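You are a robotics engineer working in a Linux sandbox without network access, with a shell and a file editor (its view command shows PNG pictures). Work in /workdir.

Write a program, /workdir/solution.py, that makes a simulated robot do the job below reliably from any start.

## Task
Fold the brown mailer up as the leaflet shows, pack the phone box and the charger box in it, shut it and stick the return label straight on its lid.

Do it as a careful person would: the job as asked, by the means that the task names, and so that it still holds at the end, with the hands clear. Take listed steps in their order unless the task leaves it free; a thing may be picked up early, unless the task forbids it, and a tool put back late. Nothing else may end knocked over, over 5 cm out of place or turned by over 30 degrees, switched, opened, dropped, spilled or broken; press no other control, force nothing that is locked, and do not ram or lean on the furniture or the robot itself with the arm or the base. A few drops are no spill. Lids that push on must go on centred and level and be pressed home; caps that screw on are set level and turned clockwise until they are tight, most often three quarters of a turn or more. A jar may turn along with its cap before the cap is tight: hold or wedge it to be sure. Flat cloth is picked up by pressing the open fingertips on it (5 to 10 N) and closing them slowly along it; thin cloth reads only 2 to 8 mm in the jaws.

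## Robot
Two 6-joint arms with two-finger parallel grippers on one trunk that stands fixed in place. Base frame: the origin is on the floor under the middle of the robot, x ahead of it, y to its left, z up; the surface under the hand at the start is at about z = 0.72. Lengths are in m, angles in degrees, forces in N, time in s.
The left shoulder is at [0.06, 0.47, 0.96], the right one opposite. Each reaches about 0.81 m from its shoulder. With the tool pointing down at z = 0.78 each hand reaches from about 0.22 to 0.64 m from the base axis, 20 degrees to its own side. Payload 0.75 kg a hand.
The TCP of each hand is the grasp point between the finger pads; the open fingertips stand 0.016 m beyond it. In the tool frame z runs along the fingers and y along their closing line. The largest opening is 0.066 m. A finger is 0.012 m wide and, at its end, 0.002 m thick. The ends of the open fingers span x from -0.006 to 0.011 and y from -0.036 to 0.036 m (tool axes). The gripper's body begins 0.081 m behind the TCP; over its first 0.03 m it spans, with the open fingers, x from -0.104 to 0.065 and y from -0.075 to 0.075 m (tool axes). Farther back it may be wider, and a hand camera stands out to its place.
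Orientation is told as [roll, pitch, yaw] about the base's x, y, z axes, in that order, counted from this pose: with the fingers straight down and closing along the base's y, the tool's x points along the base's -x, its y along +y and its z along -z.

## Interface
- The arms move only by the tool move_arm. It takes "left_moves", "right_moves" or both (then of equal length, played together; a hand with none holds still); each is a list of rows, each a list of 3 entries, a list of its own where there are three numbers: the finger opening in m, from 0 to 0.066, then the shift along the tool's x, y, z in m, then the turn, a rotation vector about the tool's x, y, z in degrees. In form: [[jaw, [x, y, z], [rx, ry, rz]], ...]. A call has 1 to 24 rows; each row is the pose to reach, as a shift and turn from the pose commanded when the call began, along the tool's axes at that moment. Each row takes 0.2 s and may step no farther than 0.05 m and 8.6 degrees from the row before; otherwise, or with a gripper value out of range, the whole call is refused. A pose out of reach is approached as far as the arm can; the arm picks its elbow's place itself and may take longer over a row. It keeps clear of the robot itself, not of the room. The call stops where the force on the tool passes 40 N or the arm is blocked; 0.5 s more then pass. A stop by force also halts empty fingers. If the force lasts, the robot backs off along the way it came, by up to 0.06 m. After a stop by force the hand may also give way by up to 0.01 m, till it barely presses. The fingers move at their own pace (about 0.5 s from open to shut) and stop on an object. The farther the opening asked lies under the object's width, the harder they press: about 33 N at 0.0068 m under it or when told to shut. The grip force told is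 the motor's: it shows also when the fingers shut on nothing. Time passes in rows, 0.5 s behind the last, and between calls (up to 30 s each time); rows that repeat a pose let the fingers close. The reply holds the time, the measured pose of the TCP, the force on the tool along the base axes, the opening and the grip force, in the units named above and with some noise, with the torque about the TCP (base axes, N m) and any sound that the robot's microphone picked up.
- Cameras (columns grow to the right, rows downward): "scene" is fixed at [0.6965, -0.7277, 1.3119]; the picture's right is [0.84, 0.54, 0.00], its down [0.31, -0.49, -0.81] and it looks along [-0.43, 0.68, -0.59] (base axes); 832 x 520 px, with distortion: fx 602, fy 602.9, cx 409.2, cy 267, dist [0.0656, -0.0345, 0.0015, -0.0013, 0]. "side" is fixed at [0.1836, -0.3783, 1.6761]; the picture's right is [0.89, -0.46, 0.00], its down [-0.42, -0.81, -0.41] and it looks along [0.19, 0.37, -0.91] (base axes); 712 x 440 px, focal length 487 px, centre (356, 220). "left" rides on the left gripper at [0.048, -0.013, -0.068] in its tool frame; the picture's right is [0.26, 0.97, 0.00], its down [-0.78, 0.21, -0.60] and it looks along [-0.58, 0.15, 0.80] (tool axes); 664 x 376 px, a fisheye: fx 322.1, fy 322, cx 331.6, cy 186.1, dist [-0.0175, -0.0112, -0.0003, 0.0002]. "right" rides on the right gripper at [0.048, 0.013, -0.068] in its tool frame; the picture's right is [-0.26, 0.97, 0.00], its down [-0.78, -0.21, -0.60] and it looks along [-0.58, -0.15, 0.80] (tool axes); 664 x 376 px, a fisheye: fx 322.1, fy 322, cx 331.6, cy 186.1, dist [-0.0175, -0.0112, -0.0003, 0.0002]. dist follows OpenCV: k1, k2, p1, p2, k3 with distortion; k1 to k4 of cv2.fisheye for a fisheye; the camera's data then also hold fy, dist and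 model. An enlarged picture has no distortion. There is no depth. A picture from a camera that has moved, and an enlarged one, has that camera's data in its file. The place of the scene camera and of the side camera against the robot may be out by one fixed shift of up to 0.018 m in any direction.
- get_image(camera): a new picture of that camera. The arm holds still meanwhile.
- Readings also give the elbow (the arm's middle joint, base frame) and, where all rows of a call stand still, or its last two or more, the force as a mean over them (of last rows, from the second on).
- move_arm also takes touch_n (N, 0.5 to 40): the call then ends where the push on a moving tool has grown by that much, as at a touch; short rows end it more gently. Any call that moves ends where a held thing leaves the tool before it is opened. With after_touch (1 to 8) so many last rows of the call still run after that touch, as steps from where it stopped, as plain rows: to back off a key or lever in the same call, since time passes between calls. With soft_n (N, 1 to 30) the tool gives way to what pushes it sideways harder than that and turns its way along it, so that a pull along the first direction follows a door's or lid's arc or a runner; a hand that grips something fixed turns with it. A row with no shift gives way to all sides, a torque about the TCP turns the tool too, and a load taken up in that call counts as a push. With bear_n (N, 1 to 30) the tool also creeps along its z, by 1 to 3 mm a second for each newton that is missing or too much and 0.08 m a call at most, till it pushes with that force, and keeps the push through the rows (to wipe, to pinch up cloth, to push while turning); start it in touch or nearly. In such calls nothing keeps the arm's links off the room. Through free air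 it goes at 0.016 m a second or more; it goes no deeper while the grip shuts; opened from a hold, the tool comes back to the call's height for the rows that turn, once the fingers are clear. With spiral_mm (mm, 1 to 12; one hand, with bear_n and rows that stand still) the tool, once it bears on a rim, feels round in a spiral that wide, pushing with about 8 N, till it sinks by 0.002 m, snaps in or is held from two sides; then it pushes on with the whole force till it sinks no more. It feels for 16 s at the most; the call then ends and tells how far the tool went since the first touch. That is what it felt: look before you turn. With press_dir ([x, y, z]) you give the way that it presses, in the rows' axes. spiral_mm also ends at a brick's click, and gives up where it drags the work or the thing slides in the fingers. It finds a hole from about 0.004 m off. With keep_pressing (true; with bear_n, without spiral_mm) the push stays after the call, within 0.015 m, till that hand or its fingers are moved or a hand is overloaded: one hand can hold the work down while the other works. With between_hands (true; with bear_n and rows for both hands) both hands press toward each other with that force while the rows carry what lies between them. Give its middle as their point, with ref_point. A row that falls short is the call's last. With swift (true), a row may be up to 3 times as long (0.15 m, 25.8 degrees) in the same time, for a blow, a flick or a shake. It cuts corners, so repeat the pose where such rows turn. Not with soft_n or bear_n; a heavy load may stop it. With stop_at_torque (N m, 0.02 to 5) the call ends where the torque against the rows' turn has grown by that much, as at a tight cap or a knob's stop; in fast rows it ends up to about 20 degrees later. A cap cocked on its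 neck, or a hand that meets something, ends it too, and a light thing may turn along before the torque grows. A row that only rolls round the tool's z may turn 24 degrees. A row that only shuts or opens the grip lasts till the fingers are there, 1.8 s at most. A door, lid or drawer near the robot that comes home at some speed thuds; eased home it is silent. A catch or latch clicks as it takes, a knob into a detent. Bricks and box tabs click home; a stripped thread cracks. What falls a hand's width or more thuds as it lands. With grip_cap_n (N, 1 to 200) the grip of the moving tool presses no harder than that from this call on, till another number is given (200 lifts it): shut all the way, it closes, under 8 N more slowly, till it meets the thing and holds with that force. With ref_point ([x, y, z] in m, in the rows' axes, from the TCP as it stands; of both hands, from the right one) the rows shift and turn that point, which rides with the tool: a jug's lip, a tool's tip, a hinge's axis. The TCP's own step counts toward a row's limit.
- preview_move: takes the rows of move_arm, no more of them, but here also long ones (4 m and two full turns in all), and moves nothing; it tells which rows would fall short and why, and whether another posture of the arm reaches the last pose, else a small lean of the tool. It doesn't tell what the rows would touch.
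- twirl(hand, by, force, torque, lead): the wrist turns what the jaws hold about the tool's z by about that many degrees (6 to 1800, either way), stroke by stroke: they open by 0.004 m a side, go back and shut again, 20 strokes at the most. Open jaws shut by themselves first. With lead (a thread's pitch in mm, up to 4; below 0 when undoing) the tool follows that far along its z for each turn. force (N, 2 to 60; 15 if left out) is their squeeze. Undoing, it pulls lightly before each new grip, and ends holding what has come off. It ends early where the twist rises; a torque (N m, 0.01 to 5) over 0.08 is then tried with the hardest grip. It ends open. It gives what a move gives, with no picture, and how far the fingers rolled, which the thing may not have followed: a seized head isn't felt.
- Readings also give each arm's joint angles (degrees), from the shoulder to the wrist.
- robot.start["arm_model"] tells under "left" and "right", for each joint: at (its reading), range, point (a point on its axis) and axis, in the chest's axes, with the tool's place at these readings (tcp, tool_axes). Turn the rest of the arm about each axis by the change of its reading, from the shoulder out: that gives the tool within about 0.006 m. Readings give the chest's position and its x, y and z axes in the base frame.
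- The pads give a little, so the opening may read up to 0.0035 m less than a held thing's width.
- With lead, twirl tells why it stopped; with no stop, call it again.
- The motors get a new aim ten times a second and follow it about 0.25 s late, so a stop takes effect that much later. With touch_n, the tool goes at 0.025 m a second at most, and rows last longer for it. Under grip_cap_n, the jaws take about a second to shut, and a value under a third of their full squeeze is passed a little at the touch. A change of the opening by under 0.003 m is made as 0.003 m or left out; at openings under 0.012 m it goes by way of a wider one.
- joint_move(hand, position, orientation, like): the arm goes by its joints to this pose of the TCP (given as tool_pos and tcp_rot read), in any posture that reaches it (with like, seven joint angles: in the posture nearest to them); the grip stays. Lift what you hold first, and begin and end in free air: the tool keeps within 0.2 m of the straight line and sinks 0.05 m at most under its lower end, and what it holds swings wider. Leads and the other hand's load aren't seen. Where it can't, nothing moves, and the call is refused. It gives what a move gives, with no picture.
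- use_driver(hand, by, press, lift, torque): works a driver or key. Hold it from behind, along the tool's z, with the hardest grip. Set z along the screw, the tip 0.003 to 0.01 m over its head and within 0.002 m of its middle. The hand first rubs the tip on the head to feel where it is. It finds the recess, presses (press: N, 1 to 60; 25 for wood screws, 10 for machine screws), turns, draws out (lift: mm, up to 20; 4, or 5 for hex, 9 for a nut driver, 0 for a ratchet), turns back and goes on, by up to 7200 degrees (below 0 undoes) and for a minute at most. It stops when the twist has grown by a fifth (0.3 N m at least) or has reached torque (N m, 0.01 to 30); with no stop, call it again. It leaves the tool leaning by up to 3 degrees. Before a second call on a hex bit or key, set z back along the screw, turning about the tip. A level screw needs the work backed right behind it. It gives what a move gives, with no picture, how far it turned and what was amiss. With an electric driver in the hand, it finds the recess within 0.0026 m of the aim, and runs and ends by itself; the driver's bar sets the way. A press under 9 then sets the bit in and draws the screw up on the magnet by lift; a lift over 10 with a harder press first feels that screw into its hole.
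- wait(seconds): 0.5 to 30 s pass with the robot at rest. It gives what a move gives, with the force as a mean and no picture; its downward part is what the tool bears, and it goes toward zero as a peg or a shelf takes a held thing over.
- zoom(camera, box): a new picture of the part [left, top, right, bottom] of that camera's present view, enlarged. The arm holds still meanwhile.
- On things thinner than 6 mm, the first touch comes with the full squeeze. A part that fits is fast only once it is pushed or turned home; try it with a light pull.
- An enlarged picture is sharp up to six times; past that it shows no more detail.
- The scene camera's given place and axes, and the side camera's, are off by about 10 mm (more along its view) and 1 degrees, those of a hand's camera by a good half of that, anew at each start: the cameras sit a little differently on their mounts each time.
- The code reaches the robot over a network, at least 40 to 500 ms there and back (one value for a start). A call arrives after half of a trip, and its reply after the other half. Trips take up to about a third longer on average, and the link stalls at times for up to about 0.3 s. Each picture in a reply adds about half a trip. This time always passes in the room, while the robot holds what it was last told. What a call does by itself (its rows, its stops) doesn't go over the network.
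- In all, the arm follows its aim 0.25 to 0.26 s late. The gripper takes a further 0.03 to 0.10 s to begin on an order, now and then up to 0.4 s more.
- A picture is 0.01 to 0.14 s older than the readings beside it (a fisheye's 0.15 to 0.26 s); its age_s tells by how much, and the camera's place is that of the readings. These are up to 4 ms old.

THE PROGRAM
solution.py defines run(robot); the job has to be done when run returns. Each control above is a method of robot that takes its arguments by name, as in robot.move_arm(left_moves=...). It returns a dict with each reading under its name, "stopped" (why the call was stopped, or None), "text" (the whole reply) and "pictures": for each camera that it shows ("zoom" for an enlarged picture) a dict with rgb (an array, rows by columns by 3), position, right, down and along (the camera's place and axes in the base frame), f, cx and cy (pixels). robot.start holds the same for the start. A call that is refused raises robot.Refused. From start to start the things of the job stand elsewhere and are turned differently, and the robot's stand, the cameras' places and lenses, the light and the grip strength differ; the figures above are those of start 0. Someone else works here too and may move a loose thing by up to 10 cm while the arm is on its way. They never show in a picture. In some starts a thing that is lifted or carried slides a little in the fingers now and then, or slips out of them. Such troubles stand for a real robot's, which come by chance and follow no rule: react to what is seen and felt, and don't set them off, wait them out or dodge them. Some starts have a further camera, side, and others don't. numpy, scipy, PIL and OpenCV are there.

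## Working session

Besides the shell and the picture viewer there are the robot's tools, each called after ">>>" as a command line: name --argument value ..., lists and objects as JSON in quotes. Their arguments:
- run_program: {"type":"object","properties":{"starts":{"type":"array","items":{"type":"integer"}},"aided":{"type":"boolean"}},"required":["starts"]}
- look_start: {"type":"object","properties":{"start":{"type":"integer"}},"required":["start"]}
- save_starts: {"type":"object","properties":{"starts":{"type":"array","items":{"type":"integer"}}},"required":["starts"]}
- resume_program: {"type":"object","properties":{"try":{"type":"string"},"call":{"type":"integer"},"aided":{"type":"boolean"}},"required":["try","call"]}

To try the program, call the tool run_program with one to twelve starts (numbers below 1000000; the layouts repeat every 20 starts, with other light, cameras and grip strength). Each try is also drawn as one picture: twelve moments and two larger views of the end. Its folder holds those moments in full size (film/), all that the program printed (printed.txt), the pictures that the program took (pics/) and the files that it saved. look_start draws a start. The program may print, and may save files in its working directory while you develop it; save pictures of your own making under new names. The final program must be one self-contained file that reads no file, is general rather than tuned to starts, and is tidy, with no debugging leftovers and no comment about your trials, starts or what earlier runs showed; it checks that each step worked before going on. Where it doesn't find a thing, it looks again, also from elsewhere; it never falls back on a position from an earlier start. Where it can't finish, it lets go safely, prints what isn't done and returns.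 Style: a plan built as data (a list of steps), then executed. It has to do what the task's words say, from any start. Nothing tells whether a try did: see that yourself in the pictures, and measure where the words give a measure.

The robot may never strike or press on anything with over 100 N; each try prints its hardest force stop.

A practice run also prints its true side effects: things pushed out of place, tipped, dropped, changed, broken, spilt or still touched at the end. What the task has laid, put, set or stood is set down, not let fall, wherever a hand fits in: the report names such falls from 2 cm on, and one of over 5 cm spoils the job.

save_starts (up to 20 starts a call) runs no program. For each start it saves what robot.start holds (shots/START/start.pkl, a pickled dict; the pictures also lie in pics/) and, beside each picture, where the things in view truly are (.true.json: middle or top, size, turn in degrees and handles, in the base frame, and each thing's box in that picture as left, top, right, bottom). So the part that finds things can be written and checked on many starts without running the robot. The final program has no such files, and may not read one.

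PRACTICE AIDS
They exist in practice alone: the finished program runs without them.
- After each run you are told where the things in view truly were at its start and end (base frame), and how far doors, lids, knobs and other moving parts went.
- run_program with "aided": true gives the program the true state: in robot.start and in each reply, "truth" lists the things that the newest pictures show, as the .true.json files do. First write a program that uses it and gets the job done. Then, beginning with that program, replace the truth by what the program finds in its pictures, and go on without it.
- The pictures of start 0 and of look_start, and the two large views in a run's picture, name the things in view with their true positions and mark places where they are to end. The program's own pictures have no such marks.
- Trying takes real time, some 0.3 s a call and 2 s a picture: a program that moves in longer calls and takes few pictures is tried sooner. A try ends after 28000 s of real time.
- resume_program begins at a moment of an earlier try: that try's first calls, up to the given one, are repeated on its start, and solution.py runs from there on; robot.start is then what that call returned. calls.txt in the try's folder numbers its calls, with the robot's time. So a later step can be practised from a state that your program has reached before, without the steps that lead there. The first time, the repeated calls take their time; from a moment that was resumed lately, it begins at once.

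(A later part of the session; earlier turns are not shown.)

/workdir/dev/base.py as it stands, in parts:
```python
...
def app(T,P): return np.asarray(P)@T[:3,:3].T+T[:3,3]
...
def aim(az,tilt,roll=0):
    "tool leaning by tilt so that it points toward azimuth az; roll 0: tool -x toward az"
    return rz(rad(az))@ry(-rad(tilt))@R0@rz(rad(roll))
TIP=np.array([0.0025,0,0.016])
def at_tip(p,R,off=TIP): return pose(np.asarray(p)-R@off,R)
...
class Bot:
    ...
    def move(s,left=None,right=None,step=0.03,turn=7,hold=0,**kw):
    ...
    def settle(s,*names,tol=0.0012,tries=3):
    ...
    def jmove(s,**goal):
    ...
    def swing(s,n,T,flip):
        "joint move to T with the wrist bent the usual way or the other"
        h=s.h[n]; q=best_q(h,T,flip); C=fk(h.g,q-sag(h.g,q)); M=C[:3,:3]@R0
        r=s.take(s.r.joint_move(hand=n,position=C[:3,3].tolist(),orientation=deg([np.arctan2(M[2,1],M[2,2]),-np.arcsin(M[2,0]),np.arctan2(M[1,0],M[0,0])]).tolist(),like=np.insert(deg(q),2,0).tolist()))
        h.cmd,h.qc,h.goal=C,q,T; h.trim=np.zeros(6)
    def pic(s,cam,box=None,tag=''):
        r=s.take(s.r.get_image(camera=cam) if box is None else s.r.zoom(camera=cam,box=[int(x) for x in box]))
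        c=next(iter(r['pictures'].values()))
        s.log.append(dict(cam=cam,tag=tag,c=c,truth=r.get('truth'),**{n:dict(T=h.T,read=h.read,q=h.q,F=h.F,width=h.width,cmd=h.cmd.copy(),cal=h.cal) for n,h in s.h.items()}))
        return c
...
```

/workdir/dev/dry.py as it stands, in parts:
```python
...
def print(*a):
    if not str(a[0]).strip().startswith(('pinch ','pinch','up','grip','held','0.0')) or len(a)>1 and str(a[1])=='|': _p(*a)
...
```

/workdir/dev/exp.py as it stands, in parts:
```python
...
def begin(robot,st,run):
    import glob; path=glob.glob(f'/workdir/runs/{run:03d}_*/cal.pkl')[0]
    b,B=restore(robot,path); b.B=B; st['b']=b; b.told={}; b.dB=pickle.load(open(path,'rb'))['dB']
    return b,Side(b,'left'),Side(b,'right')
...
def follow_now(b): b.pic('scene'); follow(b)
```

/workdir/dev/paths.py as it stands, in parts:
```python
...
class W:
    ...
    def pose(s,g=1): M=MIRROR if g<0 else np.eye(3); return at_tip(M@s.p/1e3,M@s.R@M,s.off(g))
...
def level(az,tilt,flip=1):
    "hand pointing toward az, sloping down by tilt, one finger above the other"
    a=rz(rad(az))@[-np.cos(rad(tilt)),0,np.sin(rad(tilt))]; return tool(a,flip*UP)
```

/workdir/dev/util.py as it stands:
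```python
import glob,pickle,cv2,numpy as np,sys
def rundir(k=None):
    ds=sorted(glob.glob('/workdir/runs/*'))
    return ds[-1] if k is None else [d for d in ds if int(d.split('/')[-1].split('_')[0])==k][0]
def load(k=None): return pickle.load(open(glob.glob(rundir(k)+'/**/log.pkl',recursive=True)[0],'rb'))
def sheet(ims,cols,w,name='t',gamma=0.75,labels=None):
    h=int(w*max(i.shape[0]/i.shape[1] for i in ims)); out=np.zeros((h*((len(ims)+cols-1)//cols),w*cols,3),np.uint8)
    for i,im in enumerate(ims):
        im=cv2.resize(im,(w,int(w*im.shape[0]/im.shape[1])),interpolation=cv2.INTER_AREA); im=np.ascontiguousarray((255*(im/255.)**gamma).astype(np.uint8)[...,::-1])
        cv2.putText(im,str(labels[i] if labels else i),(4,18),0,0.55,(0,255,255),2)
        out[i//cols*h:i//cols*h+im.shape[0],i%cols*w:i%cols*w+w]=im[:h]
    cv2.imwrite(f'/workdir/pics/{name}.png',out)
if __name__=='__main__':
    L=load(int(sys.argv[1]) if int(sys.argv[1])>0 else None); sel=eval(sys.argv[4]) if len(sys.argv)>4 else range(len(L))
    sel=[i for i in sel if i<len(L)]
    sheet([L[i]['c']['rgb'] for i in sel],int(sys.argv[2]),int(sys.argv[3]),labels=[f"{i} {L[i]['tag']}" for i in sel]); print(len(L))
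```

View /workdir/pics/t.png

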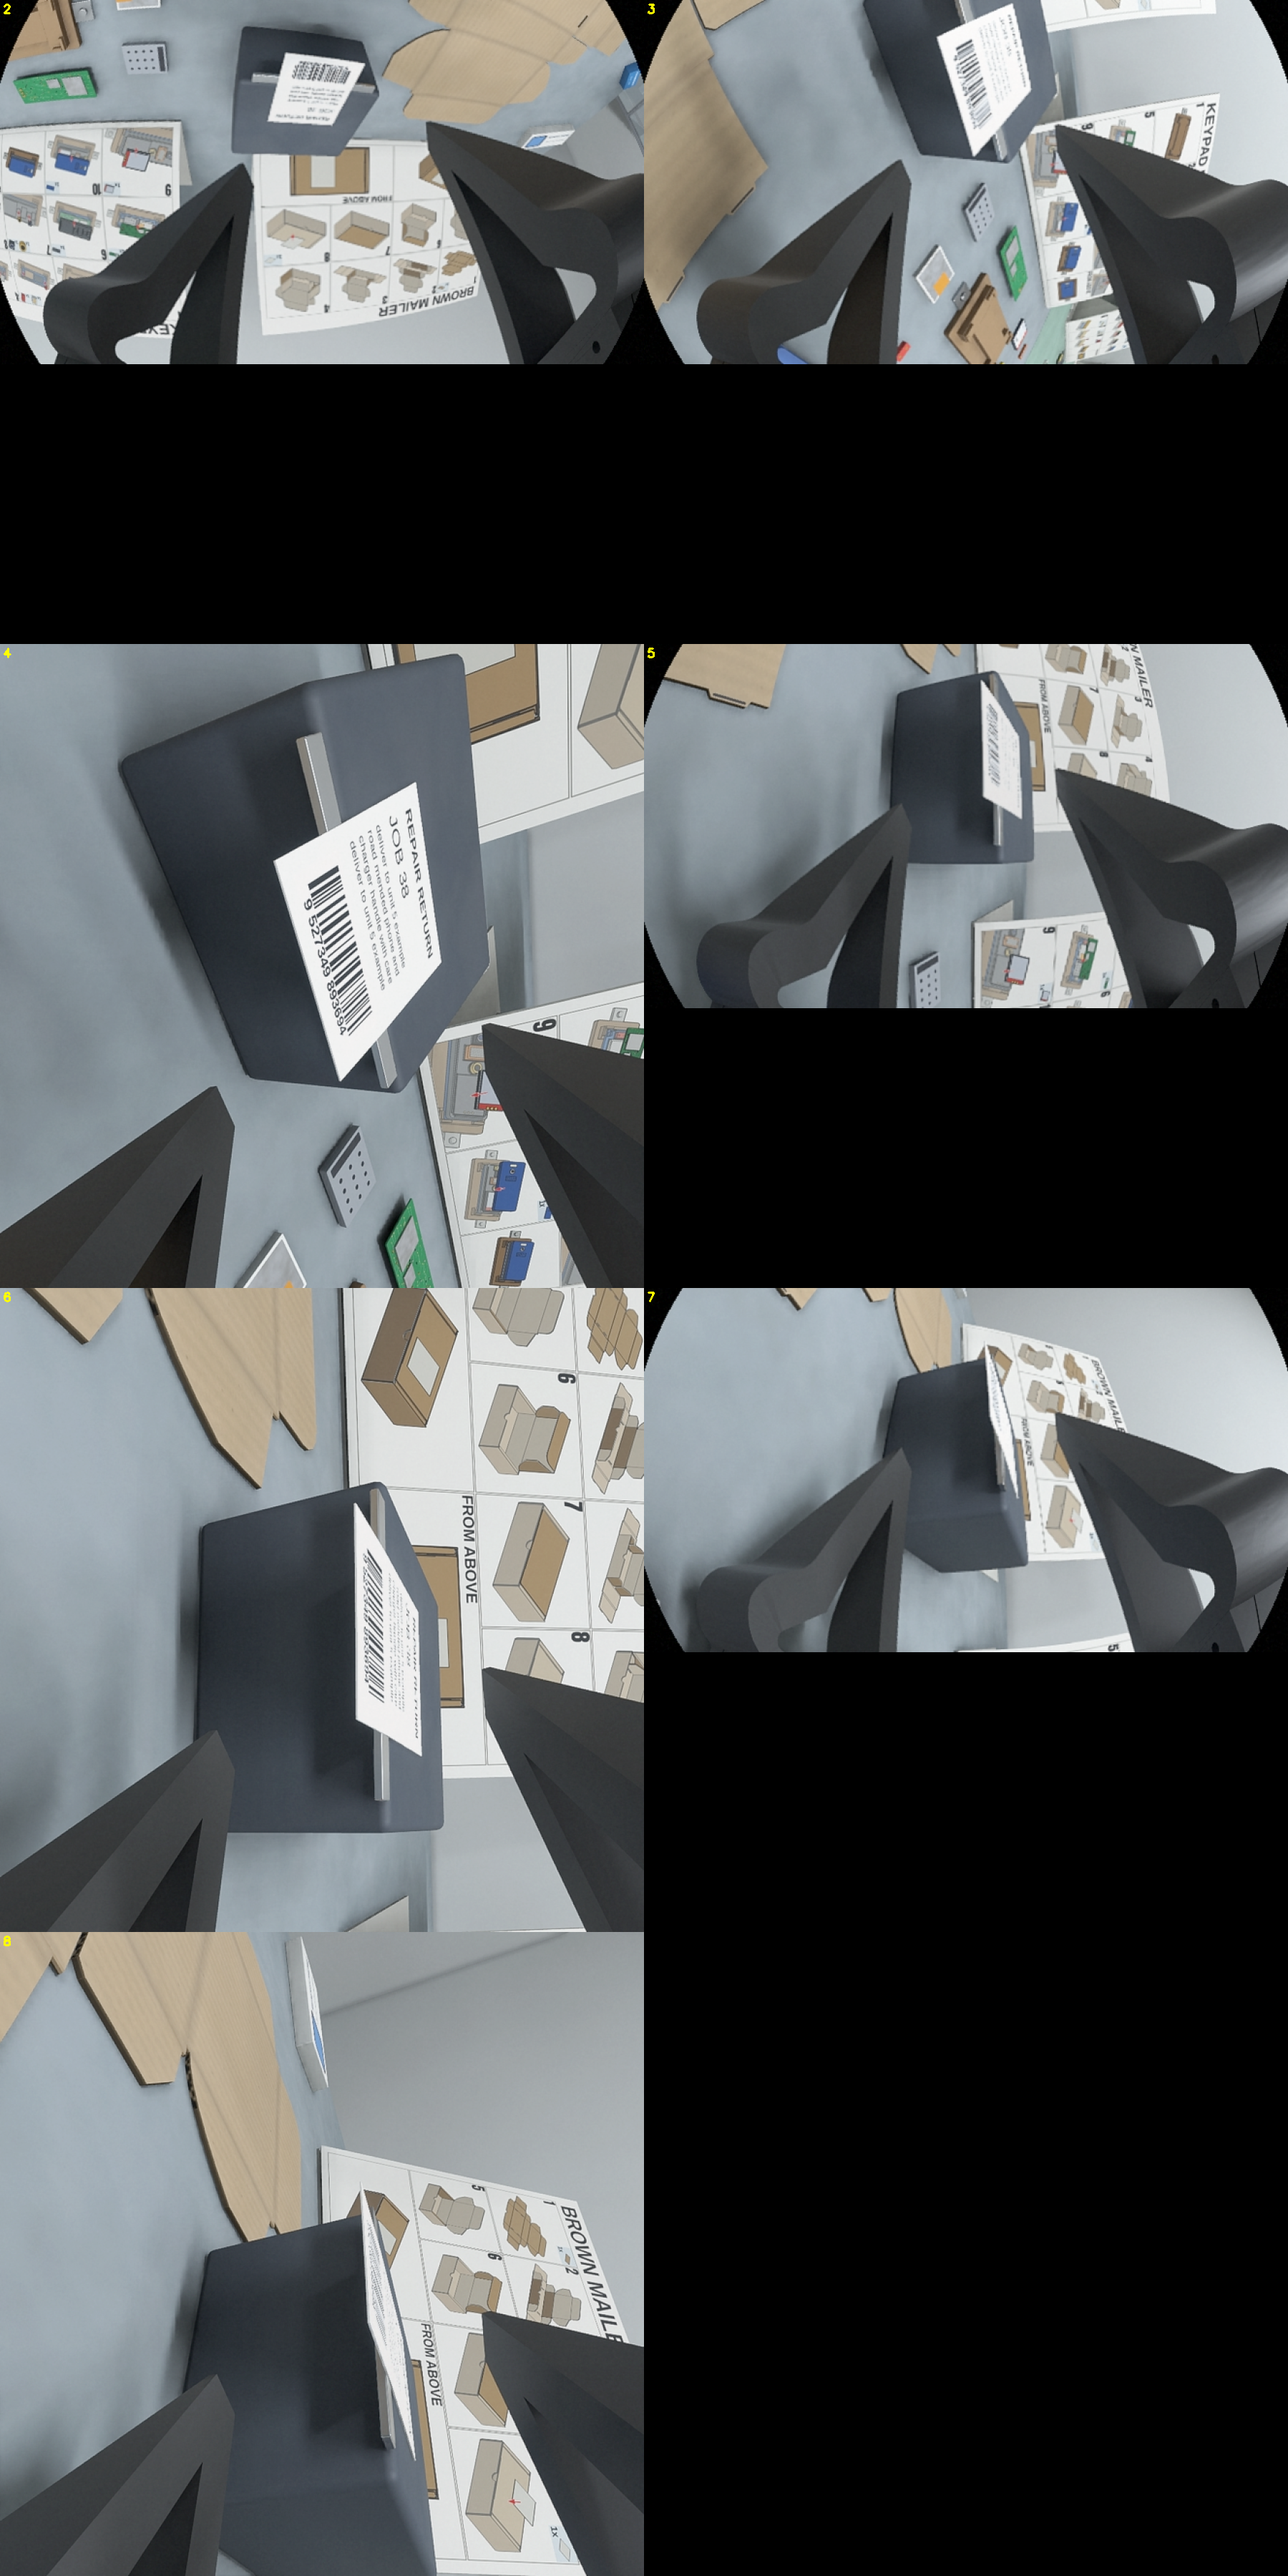

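```bash
cd /workdir/dev; python3 - <<'E'
s=open('util.py').read()
s=s.replace("h=int(w*max(i.shape[0]/i.shape[1] for i in ims))","h=int(w*min(0.63,max(i.shape[0]/i.shape[1] for i in ims)))").replace("out[i//cols*h:i//cols*h+im.shape[0],i%cols*w:i%cols*w+w]=im[:h]","im=im[max(0,(len(im)-h)//2):][:h]; out[i//cols*h:i//cols*h+im.shape[0],i%cols*w:i%cols*w+w]=im")
open('util.py','w').write(s)
E
cat > e8.py <<'E'
def lab(b,tag,cam='right'):
    b.pic(cam,tag=tag); t=b.now.get('return label'); print(tag,b.h['right'].width,b.h['right'].grip,t and(t['centre'],t['yaw'],t['tilt'],t['foot_top_z']),(app(b.h['right'].T,TIP)).round(4))
@guard
def run(robot,st):
    b,L,R=begin(robot,st,32); follow_now(b); b.pic('side'); t=b.truth['return label']; c=np.array(t['centre'])-b.dB[:3,3]*-1; h=R.h; print(b.dB[:3,3])
    end=c+[-0.04,0,0]; Rr=level(0,20); g=end+[0.010,0,0]
    b.jmove(right=(at_tip(end+[-0.06,-0.03,0.12],aim(30,30,0)),0.03))
    b.swing('right',at_tip(end+[-0.05,0,0.04],Rr),True)
    b.move(right=[at_tip(g+[-0.03,0,0.003],Rr),at_tip(g,Rr)],step=0.008,hold=2); b.settle('right'); lab(b,'at')
    b.move(right=(None,0),hold=5); lab(b,'grip')
    b.move(right=at_tip(g+[0,0,0.03],Rr),step=0.005,hold=1); lab(b,'up'); lab(b,'up','scene')
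    Rr=level(0,40); p=app(b.B,[0.03,-0.02,0.0028])
    b.move(right=[at_tip(p+[0,0,0.11],Rr),at_tip(p+[0,0,0.06],Rr)],step=0.02,hold=1); lab(b,'over')
    for z in(0.04,0.02,0.008,0.003): b.move(right=at_tip(p+[0,0,z],Rr),step=0.004,hold=1); lab(b,f'z {z}')
    lab(b,'z','scene')
    b.move(right=(at_tip(p+[0,0,0.003]-Rr[:,1]*0.004*-np.sign(Rr[2,1]),Rr),0.008),hold=4); lab(b,'open')
    b.move(right=pose([-0.03,0,0])@h.goal,step=0.004,hold=1); lab(b,'back')
    b.move(right=pose([0,0,0.05])@h.goal,step=0.01,hold=1); lab(b,'away'); lab(b,'end','scene')
E
./mk.sh base.py model.py calib.py exp.py paths.py steps.py e8.py
```

```text
(no output)
```

>>> resume_program --try "032_start16" --call 54 --aided true

```text
start 16: the program ran to its end; ended at 149 s after 30 calls; force stops 0; side effects: pa label is still touched; picture: runs/055_start16/film.png
truly, at the start (base frame, m): brown mailer middle [0.332, 0.109, 0.721], turned -75.0 degrees; phone box middle [0.606, 0.345, 0.729], turned 110.0 degrees; brown mailer inside top [0.336, 0.11, 0.723], turned -75.0 degrees; charger box middle [0.371, 0.387, 0.729], turned 49.0 degrees; return label middle [0.522, -0.174, 0.795], turned -90.0 degrees; brown mailer right outer wall middle [0.364, -0.015, 0.721], turned to -0.0 degrees (shut 90.0, open 0.0); brown mailer right wall top middle [0.373, -0.046, 0.721], turned to 0.0 degrees (shut 90.0, open 0.0); brown mailer right inner wall middle [0.381, -0.078, 0.721], turned to 0.0 degrees (shut 90.0, open 0.0); brown mailer right front ear middle [0.28, -0.028, 0.721], turned to -0.0 degrees (shut 90.0, open 0.0); brown mailer right back ear middle [0.444, 0.015, 0.721], turned to 0.0 degrees (shut 90.0, open 0.0); brown mailer front wall middle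 [0.249, 0.088, 0.721], turned to 0.0 degrees (shut 90.0, open 0.0); brown mailer left inner wall middle [0.283, 0.296, 0.721], turned to 0.0 degrees (shut 90.0, open 0.0); brown mailer back wall middle [0.415, 0.131, 0.721], turned to -0.0 degrees (shut 90.0, open 0.0); brown mailer left wall top middle [0.291, 0.265, 0.721], turned to 0.0 degrees (shut 90.0, open 0.0); brown mailer left outer wall middle [0.3, 0.233, 0.721], turned to -0.0 degrees (shut 90.0, open 0.0); brown mailer left back ear middle [0.384, 0.247, 0.721], turned to 0.0 degrees (shut 90.0, open 0.0)
truly, at the end (base frame, m): brown mailer middle [0.287, 0.049, 0.728], turned -91.0 degrees; phone box middle [0.606, 0.345, 0.729], turned 110.0 degrees; brown mailer inside top [0.291, 0.049, 0.73], turned -91.0 degrees; charger box middle [0.371, 0.387, 0.729], turned 49.0 degrees; return label middle [0.368, 0.029, 0.757], turned -96.0 degrees; brown mailer back wall middle [0.373, 0.048, 0.728], turned to -0.1 degrees (shut 90.0, open 0.0); brown mailer right back ear middle [0.37, -0.072, 0.732], turned to 0.2 degrees (shut 90.0, open 0.0); brown mailer lid middle [0.458, 0.047, 0.728], turned to 0.0 degrees (shut 90.0, open 0.0); brown mailer right outer wall middle [0.286, -0.079, 0.733], turned to 0.0 degrees (shut 90.0, open 0.0); brown mailer right lid wing middle [0.457, -0.062, 0.732], turned to 0.9 degrees (shut 90.0, open 0.0); brown mailer front wall middle [0.202, 0.05, 0.729], turned to 0.3 degrees (shut 90.0, open 0.0); brown mailer right wall top middle [0.285, -0.112, 0.734], turned to -0.0 degrees (shut 90.0, open 0.0); brown mailer left back ear middle [0.373, 0.168, 0.725], turned to 0.7 degrees (shut 90.0, open 0.0); brown mailer left outer wall middle [0.289, 0.177, 0.724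], turned to 0.1 degrees (shut 90.0, open 0.0); brown mailer right front ear middle [0.201, -0.07, 0.732], turned to 0.0 degrees (shut 90.0, open 0.0); brown mailer left lid wing middle [0.46, 0.155, 0.725], turned to 0.3 degrees (shut 90.0, open 0.0)
truly, parts that move: brown mailer right outer wall turns from 90 (shut) to 0 (open) degrees: -0 at the start, -0 to -0 on the way, 0 at the end; brown mailer right wall top turns from 90 (shut) to 0 (open) degrees: 0 at the start, -0.1 to 0 on the way, -0 at the end; brown mailer right inner wall turns from 90 (shut) to 0 (open) degrees: 0 at the start, 0 to 0 on the way, 0 at the end; brown mailer right front ear turns from 90 (shut) to 0 (open) degrees: -0 at the start, -0 to -0 on the way, 0 at the end; brown mailer right back ear turns from 90 (shut) to 0 (open) degrees: 0 at the start, 0 to 0.2 on the way, 0.2 at the end; brown mailer front wall turns from 90 (shut) to 0 (open) degrees: 0 at the start, 0 to 0.3 on the way, 0.3 at the end; brown mailer left inner wall turns from 90 (shut) to 0 (open) degrees: 0 at the start, 0 to 0 on the way, 0 at the end; brown mailer back wall turns from 90 (shut) to 0 (open) degrees: -0 at the start, -0.1 to -0 on the way, -0.1 at the end
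[ 0.0006 -0.0002  0.0011]
at 0.0302 0.0 ([0.522, -0.174, 0.795], -90.0, 0, [0.795, 0.796]) [ 0.4922 -0.1734  0.7954]
grip 0.0 31.1 ([0.523, -0.174, 0.8], -90.0, 0, [0.795, 0.804]) [ 0.4938 -0.1734  0.8008]
up 0.0 31.6 ([0.52, -0.176, 0.812], -90.0, 25, [0.796, 0.829]) [ 0.4933 -0.1752  0.8253]
up 0.0 31.6 ([0.52, -0.176, 0.812], -90.0, 25, [0.796, 0.829]) [ 0.4933 -0.1752  0.8253]
over 0.0 31.8 ([0.402, 0.033, 0.763], -91.0, 45, [0.735, 0.791]) [0.3793 0.032  0.7828]
z 0.04 0.0 30.7 ([0.404, 0.033, 0.748], -90.0, 37, [0.723, 0.772]) [0.379  0.032  0.7646]
z 0.02 0.0 31.6 ([0.409, 0.033, 0.737], -90.0, 18, [0.723, 0.752]) [0.3793 0.0321 0.7441]
z 0.008 0.0 31.1 ([0.41, 0.034, 0.732], -90.0, 3, [0.723, 0.741]) [0.3798 0.0328 0.7334]
z 0.003 0.0 30.7 ([0.411, 0.035, 0.732], -90.0, 1, [0.723, 0.741]) [0.3809 0.035  0.7332]
z 0.0 30.7 ([0.411, 0.035, 0.732], -90.0, 1, [0.723, 0.741]) [0.3809 0.035  0.7332]
open 0.0082 0.0 ([0.411, 0.034, 0.729], -90.0, 1, [0.723, 0.735]) [0.3806 0.0338 0.7304]
back 0.0082 0.0 ([0.385, 0.03, 0.728], -91.0, 8, [0.723, 0.732]) [0.3547 0.029  0.7276]
away 0.0084 0.2 ([0.367, 0.029, 0.757], -96.0, 89, [0.73, 0.785]) [0.3539 0.0299 0.7771]
end 0.0084 0.2 ([0.368, 0.029, 0.757], -96.0, 84, [0.73, 0.785]) [0.3539 0.0299 0.7771]
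```

```bash
cd /workdir; ls; ls dev; wc -l dev/*.py; cd dev; python3 util.py 55 3 660
```

```text
__pycache__
dev
geo.py
pics
poses.json
rect.py
runs
shots
solution.py
start0
tab.py
top.py
a1.py
a2.py
a3.py
a4.py
a5.py
a6.py
a7.py
a8.py
base.py
cal6.pkl
calib.py
chk.py
dry.py
e1.py
e2.py
e3.py
e4.py
e5.py
e6.py
e7.py
e8.py
exp.py
lay.py
mk.sh
ml.py
model.py
outl.py
paths.py
steps.py
util.py
   14 dev/a1.py
   23 dev/a2.py
    7 dev/a3.py
    8 dev/a4.py
   19 dev/a5.py
    8 dev/a6.py
    5 dev/a7.py
    7 dev/a8.py
  190 dev/base.py
   54 dev/calib.py
   41 dev/chk.py
   71 dev/dry.py
   25 dev/e1.py
   20 dev/e2.py
   25 dev/e3.py
   31 dev/e4.py
   17 dev/e5.py
    7 dev/e6.py
   18 dev/e7.py
   18 dev/e8.py
   42 dev/exp.py
   25 dev/lay.py
    7 dev/ml.py
   57 dev/model.py
   11 dev/outl.py
   63 dev/paths.py
  123 dev/steps.py
   16 dev/util.py
  952 total
16
```

```bash
cd /workdir/dev; cat base.py model.py
```

```text
import numpy as np, cv2, pickle, time
from scipy.optimize import least_squares
np.set_printoptions(precision=4,suppress=True,linewidth=160)
R0=np.diag([-1.,1,-1]); TABLE=0.72; SIDE={'left':1,'right':-1}; UP=np.array([0,0,1.])
norm=np.linalg.norm
def unit(v): v=np.asarray(v,float); return v/norm(v)
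def rot(v): return cv2.Rodrigues(np.asarray(v,float))[0]
def logr(R):
    w=np.array([R[2,1]-R[1,2],R[0,2]-R[2,0],R[1,0]-R[0,1]])/2; s=norm(w); c=(np.trace(R)-1)/2
    if s<1e-6 and c<0: return cv2.Rodrigues(np.ascontiguousarray(R))[0].ravel()
    return w*(np.arctan2(s,c)/s if s>1e-9 else 1)
def rx(a): c,s=np.cos(a),np.sin(a); return np.array([[1,0,0],[0,c,-s],[0,s,c]])
def ry(a): c,s=np.cos(a),np.sin(a); return np.array([[c,0,s],[0,1,0],[-s,0,c]])
def rz(a): c,s=np.cos(a),np.sin(a); return np.array([[c,-s,0],[s,c,0],[0,0,1]])
rad=np.radians; deg=np.degrees
def pose(p,R=np.eye(3)):
    T=np.eye(4); T[:3,:3]=R; T[:3,3]=p; return T
def inv(T): return pose(-T[:3,:3].T@T[:3,3],T[:3,:3].T)
def app(T,P): return np.asarray(P)@T[:3,:3].T+T[:3,3]
def twist(x): return pose(x[:3],rot(x[3:6]))
def blend(A,B,t): return pose(A[:3,3]+t*(B[:3,3]-A[:3,3]),A[:3,:3]@rot(t*logr(A[:3,:3].T@B[:3,:3])))
def aim(az,tilt,roll=0):
    "tool leaning by tilt so that it points toward azimuth az; roll 0: tool -x toward az"
    return rz(rad(az))@ry(-rad(tilt))@R0@rz(rad(roll))
TIP=np.array([0.0025,0,0.016])
def at_tip(p,R,off=TIP): return pose(np.asarray(p)-R@off,R)
LIM=rad([[-175,175],[-104,70],[2,178],[-175,175],[-105,126],[-175,175]])
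UPPER=np.array([0.0596,0,0.3]); FORE=0.3; HAND=0.1997
def links(g,q):
    S=np.array([0.06,0.47*g,0.96]); R1=rz(-g*q[0]); R2=R1@ry(q[1]); E=S+R2@UPPER; R3=R2@ry(q[2]); W=E+R3[:,2]*FORE
    R4=R3@rz(-g*q[3]); R=R4@ry(q[4])@rz(-g*q[5])
    return pose(W+R[:,2]*HAND,R),np.array([S,S,E,W,W,W]),np.array([-g*UP,R1[:,1],R1[:,1],-g*R3[:,2],R4[:,1],-g*R[:,2]])
def fk(g,q): return links(g,q)[0]
def jac(g,q,p=None):
    T,P,A=links(g,q); return np.vstack([np.cross(A,(T[:3,3] if p is None else p)-P).T,A.T])
def gravity(g,q):
    T,P,A=links(g,q); pts=np.array([(P[1]+P[2])/2,(P[2]+P[4])/2,app(T,[0,0,-0.11])]); m=np.array([[1,1,1],[1,1,1],[0,1,1],[0,0,1],[0,0,1],[0,0,1]])*[0.8,0.9,0.9]
    return -9.81*(m*((pts[None,:,1]-P[:,1,None])*A[:,0,None]-(pts[None,:,0]-P[:,0,None])*A[:,1,None])).sum(1)
def ik(g,T,near):
    "joint angles nearest to `near`, and by how much the pose is out of range"
    d=T[:3,3]-T[:3,2]*HAND-[0.06,0.47*g,0.96]; a=np.arctan2(d[1],d[0]); r=np.hypot(d[0],d[1]); D=norm(d); U=norm(UPPER); b=np.arctan2(UPPER[0],UPPER[2])
    e=np.arccos(np.clip((D*D-U*U-FORE**2)/(2*U*FORE),-1,1))
    q2=np.arctan2(r,d[2])-np.arctan2(FORE*np.sin(e),U+FORE*np.cos(e))-b; q3=e+b
    M=(rz(a)@ry(q2+q3)).T@T[:3,:3]; best=None
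    for s in(1,-1):
        q=np.array([-g*a,q2,q3,-g*np.arctan2(s*M[1,2],s*M[0,2]),s*np.arccos(np.clip(M[2,2],-1,1)),-g*np.arctan2(s*M[2,1],-s*M[2,0])])
        for j in(3,5): q[j]+=2*np.pi*np.round((near[j]-q[j])/(2*np.pi))
        if best is None or norm(q-near)<norm(best-near): best=q
    return best,max(0,D-U-FORE+0.004)*10+np.maximum(0,np.maximum(LIM[:,0]-best,best-LIM[:,1])).sum()
def project(c,P,T=None):
    "pixels of base-frame points; T: camera pose (columns right, down, along)"
    if T is None: T=cam_pose(c)
    d=(np.asarray(P)-T[:3,3])@T[:3,:3]; k=c.get('dist')
    if c.get('model')=='fisheye':
        r=np.hypot(d[...,0],d[...,1])+1e-12; t=np.minimum(np.arctan2(r,d[...,2]),1.6); t2=t*t
        g=t*(1+t2*(k[0]+t2*(k[1]+t2*(k[2]+t2*k[3]))))/r; x=d[...,0]*g; y=d[...,1]*g
    else:
        z=np.maximum(d[...,2],1e-4); x=d[...,0]/z; y=d[...,1]/z
        if k is not None:
            r2=np.minimum(x*x+y*y,1.5); g=1+r2*(k[0]+r2*(k[1]+r2*k[4]))
            x,y=x*g+2*k[2]*x*y+k[3]*(r2+2*x*x),y*g+k[2]*(r2+2*y*y)+2*k[3]*x*y
    return np.stack([x*c['f']+c['cx'],y*c.get('fy',c['f'])+c['cy']],-1)
def cam_pose(c):
    u,_,v=np.linalg.svd(np.array([c['right'],c['down'],c['along']]).T); return pose(c['position'],u@v)
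def read_pose(r,h):
    a=rad(r[h+'_tcp_rot']); return pose(r[h+'_tool_pos'],rz(a[2])@ry(a[1])@rx(a[0])@R0)
class Hand:
    def __init__(s,name): s.name=name; s.g=SIDE[name]; s.cal=np.zeros(21); s.q=None; s.side=np.zeros(6); s.trim=np.zeros(6); s.push=np.zeros(3); s.at=TIP
    def fix(s,q,cal=None):
        "read pose -> true pose"
        p=s.cal if cal is None else cal; dq=p[6:12].copy(); dq[[1,2,4]]+=p[12:15]*gravity(s.g,q)[[1,2,4]]
        S=pose([0.06,0.47*s.g,0.96]); return S@twist(p[15:21])@inv(S)@fk(s.g,q+dq)@inv(fk(s.g,q))
    @property
    def T(s): return s.fix(s.q)@s.read
    def load(s):
        "force on the tool point that the give of the joints tells, and the torque about it"
        e=s.q+0-ik(s.g,s.cmd,s.q)[0]-sag(s.g,s.q)+DEAD*s.side
        w=np.linalg.solve(jac(s.g,s.q,app(s.read,s.at)).T,e*STIFF); return w
    def to_read(s,T,near):
        q,_=ik(s.g,T,near)
        for _ in range(2): Tr=inv(s.fix(q))@T; q,bad=ik(s.g,Tr,q)
        return Tr,q,bad
class Bot:
    def __init__(s,robot):
        s.r=robot; s.log=[]; s.mlog=[]; s.h={n:Hand(n) for n in SIDE}; s.truth={}; s.now={}; s.ang={}; s.way=None; s.heard=[]
        r=robot.start if 'left_tool_pos' in robot.start else robot.wait(seconds=0.5)
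        s.take(r)
        for n,h in s.h.items():
            h.cmd=fk(h.g,h.q-sag(h.g,h.q)); h.qc=h.q.copy(); h.goal=h.T; h.jaw=0.066 if h.width>0.06 else h.width if h.grip<5 else 0
            if r['time']==0: h.cmd[:3,:3]=R0
    def take(s,r,tag=''):
        if 'left_tool_pos' in r:
            for n,h in s.h.items():
                h.read=read_pose(r,n); h.F=np.array(r.get(n+'_mean force',r[n+'_contact_force'])); h.width=r[n+'_gripper_width']; h.grip=r[n+'_grasp_force']
                h.q=rad(np.array(r[n+'_joint angles'])[[0,1,3,4,5,6]])
            s.last=r
        if r.get('heard'): s.heard.append(r['heard']); print('  heard',r['time'],r['heard'])
        s.now={t['name'].replace('brown mailer ',''):t for t in r.get('truth',[])}; s.truth.update(s.now)
        return r
    def move(s,left=None,right=None,step=0.03,turn=7,hold=0,**kw):
        "left/right: true pose, or list of pose | (pose,jaw)"
        ways={}
        for n,w in(('left',left),('right',right)):
            if w is None: continue
            if not isinstance(w,list): w=[w]
            h=s.h[n]; out=[(h.goal,h.jaw,h.push)]
            for x in w:
                x=(x if isinstance(x,tuple) else(x,))+(None,None)
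                out.append(tuple(o if v is None else np.asarray(v,float) for o,v in zip(out[-1],x)))
            ways[n]=out
        m=max(len(w) for w in ways.values()); rows={n:[] for n in ways}
        for w in ways.values(): w+= [w[-1]]*(m-len(w))
        for i in range(1,m):
            k=1
            for w in ways.values():
                A,B=w[i-1][0],w[i][0]
                k=max(k,norm(B[:3,3]-A[:3,3])/step,deg(norm(logr(A[:3,:3].T@B[:3,:3])))/turn,norm(w[i][2]-w[i-1][2])/4)
            k=int(np.ceil(k-1e-6))
            for n,w in ways.items():
                for t in np.arange(1,k+1)/k: rows[n].append((blend(w[i-1][0],w[i][0],t),)+tuple(w[i-1][j]+t*(w[i][j]-w[i-1][j]) for j in(1,2)))
        for n in rows:
            h=s.h[n]; q=h.qc; out=[]
            for T,j,f in rows[n]+[rows[n][-1]]*hold:
                Tr,q1,bad=h.to_read(T,q)
                if bad>0: raise ValueError(f'out of range {n} {bad:.3f} {deg(q1).round()}')
                out.append((servo(h,q,q1,f),j,T,q1,f)); q=q1
            rows[n]=out
        i=0
        while i<len(next(iter(rows.values()))):
            prev={n:rows[n][i-1][0] if i else s.h[n].cmd for n in rows}
            if any(norm(prev[n][:3,3]-rows[n][i][0][:3,3])>0.049 or norm(logr(prev[n][:3,:3].T@rows[n][i][0][:3,:3]))>rad(8.4) for n in rows):
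                for n in rows: rows[n].insert(i,(blend(prev[n],rows[n][i][0],0.5),)+rows[n][i][1:])
            else: i+=1
        N=i
        for a in range(0,N,24):
            arg={}; before={n:s.h[n].q for n in rows}
            for n in rows:
                Ci=inv(s.h[n].cmd); arg[n+'_moves']=[[float(np.clip(j,0,0.066)),(Ci@T)[:3,3].tolist(),deg(logr((Ci@T)[:3,:3])).tolist()] for T,j,*_ in rows[n][a:a+24]]
            r=s.take(s.r.move_arm(**arg,**kw))
            for n in rows:
                h=s.h[n]; h.cmd,h.jaw,h.goal,h.qc,h.push=rows[n][a:a+24][-1]
                s.mlog.append(dict(n=n,path=[x[3] for x in rows[n][a:a+24]],cmd=h.cmd,q=h.q,read=h.read,q0=before[n],F=h.F,M=r[n+'_wrist_torque'],hold=hold,stopped=r['stopped'],t=r['time']))
            odd=[l for l in r['text'].split('\n') if not l.startswith(('left_','right_','time','chest','stops so','heard')) and 'joints allow' not in l]
            if odd: print('  !',r['time'],odd)
            if r['stopped'] or 'bear_n' in kw or any('short' in l for l in odd):
                for n in rows: h=s.h[n]; h.cmd=h.read.copy(); h.goal=h.T; h.qc=h.q; h.push=np.zeros(3)
                if r['stopped']: return r
        return r
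    def settle(s,*names,tol=0.0012,tries=3):
        for _ in range(tries):
            todo={}
            for n in names:
                h=s.h[n]
                if norm(app(h.T,TIP)-app(h.goal,TIP))<tol: continue
                e=h.qc-ik(h.g,h.read,h.q)[0]; big=np.abs(e)>rad(0.06); same=np.sign(e)*h.side>0.5
                h.trim=h.trim+np.clip(e*np.where(same,0.9,0.4),-0.015,0.015)*big; h.side=np.where(big,np.sign(e),h.side); todo[n]=h.goal
            if not todo: return
            s.move(**todo,hold=1)
    def jmove(s,**goal):
        "move in joint space; goal: pose or (pose,jaw)"
        ways={}
        for n,x in goal.items():
            h=s.h[n]; T,j=x if isinstance(x,tuple) else(x,h.jaw); near=h.qc.copy(); near[3:]=[0,1.,0]
            q=best_q(h,T,h.qc[4]<0); ways[n]=(h.qc,q,h.jaw,j)
        k=int(max(max(np.abs(w[1]-w[0]).max()/rad(5),2) for w in ways.values()))
        path={n:[(s.h[n].fix(q)@fk(s.h[n].g,q),w[2]+t*(w[3]-w[2])) for t in np.arange(1,k+1)/k for q in[w[0]+t*(w[1]-w[0])]] for n,w in ways.items()}
        return s.move(**path,step=0.03,turn=6.5,hold=1)
    def swing(s,n,T,flip):
        "joint move to T with the wrist bent the usual way or the other"
        h=s.h[n]; q=best_q(h,T,flip); C=fk(h.g,q-sag(h.g,q)); M=C[:3,:3]@R0
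        r=s.take(s.r.joint_move(hand=n,position=C[:3,3].tolist(),orientation=deg([np.arctan2(M[2,1],M[2,2]),-np.arcsin(M[2,0]),np.arctan2(M[1,0],M[0,0])]).tolist(),like=np.insert(deg(q),2,0).tolist()))
        h.cmd,h.qc,h.goal=C,q,T; h.trim=np.zeros(6)
    def pic(s,cam,box=None,tag=''):
        r=s.take(s.r.get_image(camera=cam) if box is None else s.r.zoom(camera=cam,box=[int(x) for x in box]))
        c=next(iter(r['pictures'].values()))
        s.log.append(dict(cam=cam,tag=tag,c=c,truth=r.get('truth'),**{n:dict(T=h.T,read=h.read,q=h.q,F=h.F,width=h.width,cmd=h.cmd.copy(),cal=h.cal) for n,h in s.h.items()}))
        return c
    def save(s): pickle.dump(s.log,open('log.pkl','wb')); pickle.dump(s.mlog,open('mlog.pkl','wb'))
DEAD=rad([0.25,0.67,0.45,0.15,0.12,0.3])
def sag(g,q): return rad([0,0.14,0.14,0,0.1,0])*gravity(g,q)
STIFF=np.array([60,245,220,12,37,12.])
def servo(h,q0,q1,push):
    h.side=np.clip(h.side+(q1-q0)/rad(0.15),-1,1)
    give=jac(h.g,q1,app(fk(h.g,q1),h.at))[:3].T@push/STIFF if push.any() else 0
    return fk(h.g,q1-sag(h.g,q1)+DEAD*h.side+h.trim+give)
def best_q(h,T,flip=False):
    q=h.to_read(T,np.array([0.9,0.5,1.5,0,1.,0]))[1]
    if(q[4]<0)!=flip: q[3:]=[q[3]-np.pi*np.sign(q[3]),-q[4],q[5]-np.pi*np.sign(q[5])]
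    return q
def low_tip(R,jaw): return TIP+[0,-np.sign(R[2,1])*(jaw/2+0.001),0]
CARD=0.0028
def _mirror(p): return p+[(x,-y) for x,y in p[::-1]]
def _panels():
    ear=[(59.6,94.9),(112.9,94.9),(111,121.9),(97.1,146.5),(63.7,146.5),(59.6,142.7)]
    P={'base':(None,None,None,[(56.5,-98.2),(56.5,98.2),(-56.5,98.2),(-56.5,-98.2)]),
       'front':('base',(-56.5,0),(0,1),_mirror([(-104.2,1),(-105.5,5.5),(-109.2,9.3),(-114.7,11.2),(-114.7,94.9),(-56.5,94.9)])),
       'back':('base',(56.5,0),(0,-1),_mirror([(56.5,94.9),(115.3,94.9)])),
       'lid':('back',(115.3,0),(0,-1),_mirror([(115.3,87.2),(225.1,87.2)])),
       'tuck':('lid',(225.1,0),(0,-1),_mirror([(225.1,82.5),(255.5,82.5),(264.2,80.9),(271.3,76),(276.1,69.1),(277.9,61)]))}
    for s,g in(('L',1),('R',-1)):
        f=lambda p:[(x,g*y) for x,y in p]
        P['front_ear'+s]=('front',(0,g*94.9),(g,0),f([(-x,y) for x,y in ear]))
        P['back_ear'+s]=('back',(0,g*94.9),(g,0),f(ear))
        P['wing'+s]=('lid',(0,g*87.2),(g,0),f([(117.8,87.2),(218.6,87.2),(200.7,136.7),(164.2,136.7),(153,130.4),(138.5,120.4),(128.1,110.5),(122,102.3),(118.6,94.6)]))
        P['outer'+s]=('base',(0,g*98.2),(g,0),f([(56.5,98.2),(57.8,104),(57.8,157.3),(-57.8,157.3),(-57.8,104),(-56.5,98.2)]))
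        P['top'+s]=('outer'+s,(0,g*157.3),(g,0),f([(53.6,157.3),(53.4,164.1),(-53.4,164.1),(-53.6,157.3)]))
        tab=[(53.4,164.1),(50.5,220.2),(41,220.2),(38.2,222.9),(20.7,222.9),(18.2,220.2)]
        P['inner'+s]=('top'+s,(0,g*164.1),(g,0),f(tab+[(-x,y) for x,y in tab[::-1]]))
    return P
PANELS=_panels()
SLOTS=[np.array([(a*17.6,g*89.2),(a*41.4,g*89.2),(a*41.4,g*93.7),(a*17.6,g*93.7)])/1e3 for a in(1,-1) for g in(1,-1)]
def frames(B,ang):
    "pose of each panel (flat coordinates, z=0 in the card's middle) for box pose B"
    F={}
    for n,(par,pv,ax,_) in PANELS.items():
        if par is None: F[n]=B@pose([0,0,CARD/2]); continue
        R=rot(np.r_[ax,0]*np.radians(ang.get(n,0.))); p=np.r_[pv,0]/1e3; F[n]=F[par]@pose(p-R@p,R)
    return F
def flat_edges(step=0.004):
    polys=[np.float32(p[3])/1e3 for p in PANELS.values()]; out=[]
    ins=lambda q:any(cv2.pointPolygonTest(p,(float(q[0]),float(q[1])),False)>=0 for p in polys) and not any(cv2.pointPolygonTest(np.float32(p),(float(q[0]),float(q[1])),False)>0 for p in SLOTS)
    for p in polys+SLOTS:
        for a,b in zip(p,np.roll(p,-1,0)):
            L=np.linalg.norm(b-a); k=int(round(L/step)); t=(b-a)/L
            for i in range(k):
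                q=a+(b-a)*(i+.5)/k
                for n in(np.array([t[1],-t[0]]),np.array([-t[1],t[0]])):
                    if ins(q-n*0.001) and not ins(q+n*0.001) and not ins(q+n*0.0035): out.append(np.r_[q,CARD,n,0])
    return np.array(out)
FLAT=flat_edges()
def sample(im,uv): return cv2.remap(im,uv[...,0].astype(np.float32),uv[...,1].astype(np.float32),cv2.INTER_LINEAR,borderMode=cv2.BORDER_REPLICATE)
def fit_flat(c,B,T0,sig=(0.02,0.1),radii=(40,25,15,8,5,3,3)):
    "camera pose from the flat blank's outline"
    im=c['rgb'].astype(np.float32); br=cv2.GaussianBlur(im[...,0]-im[...,2],(0,0),0.8); gr=cv2.GaussianBlur(im.mean(2),(0,0),1.); H,W=br.shape
    P=app(B,FLAT[:,:3]); N=FLAT[:,3:]@B[:3,:3].T; x=np.zeros(6)
    for rr in radii:
        T=T0@twist(x); u=project(c,P,T); t=project(c,P+np.cross(N,[0,0,1])*1e-3,T)-u; n=np.c_[t[:,1],-t[:,0]]; n/=np.linalg.norm(n,axis=1)[:,None]
        n*=np.sign(((project(c,P+N*1e-3,T)-u)*n).sum(1))[:,None]
        s=np.arange(-rr-1,rr+1.01,0.5); pr=sample(br,u[:,None]+s[None,:,None]*n[:,None]); g=pr[:,:-2]-pr[:,2:]
        k=np.clip(np.argmax(g*(1-0.3*np.abs(s[1:-1])/rr),1),1,g.shape[1]-2); i=np.arange(len(k))
        d=s[1:-1][k]+0.25*np.clip((g[i,k+1]-g[i,k-1])/np.maximum(2*g[i,k]-g[i,k+1]-g[i,k-1],1e-3),-1,1); e=u+d[:,None]*n
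        gi=sample(gr,e[:,None]-3*n[:,None])[:,0]; go=sample(gr,e[:,None]+np.array([2,3,4,6.])[None,:,None]*n[:,None]).max(1)
        ok=(g[i,k]>5)&(go>0.55*gi)&(e[:,0]>4)&(e[:,0]<W-5)&(e[:,1]>4)&(e[:,1]<H-5)&(sample(br,e[:,None]-3*n[:,None])[:,0]>20)
        if ok.sum()<10: return None,0,0
        f=lambda x:np.r_[((project(c,P[ok],T0@twist(x))-e[ok])*n[ok]).sum(1),x[:3]/sig[0],x[3:]/sig[1]]
        x=least_squares(f,x,loss='cauchy',f_scale=max(0.5,rr/5),max_nfev=10,x_scale=[.01]*3+[.05]*3).x
    r=f(x)[:-6]; return T0@twist(x),int((abs(r)<1).sum()),float(np.median(abs(r)))
```

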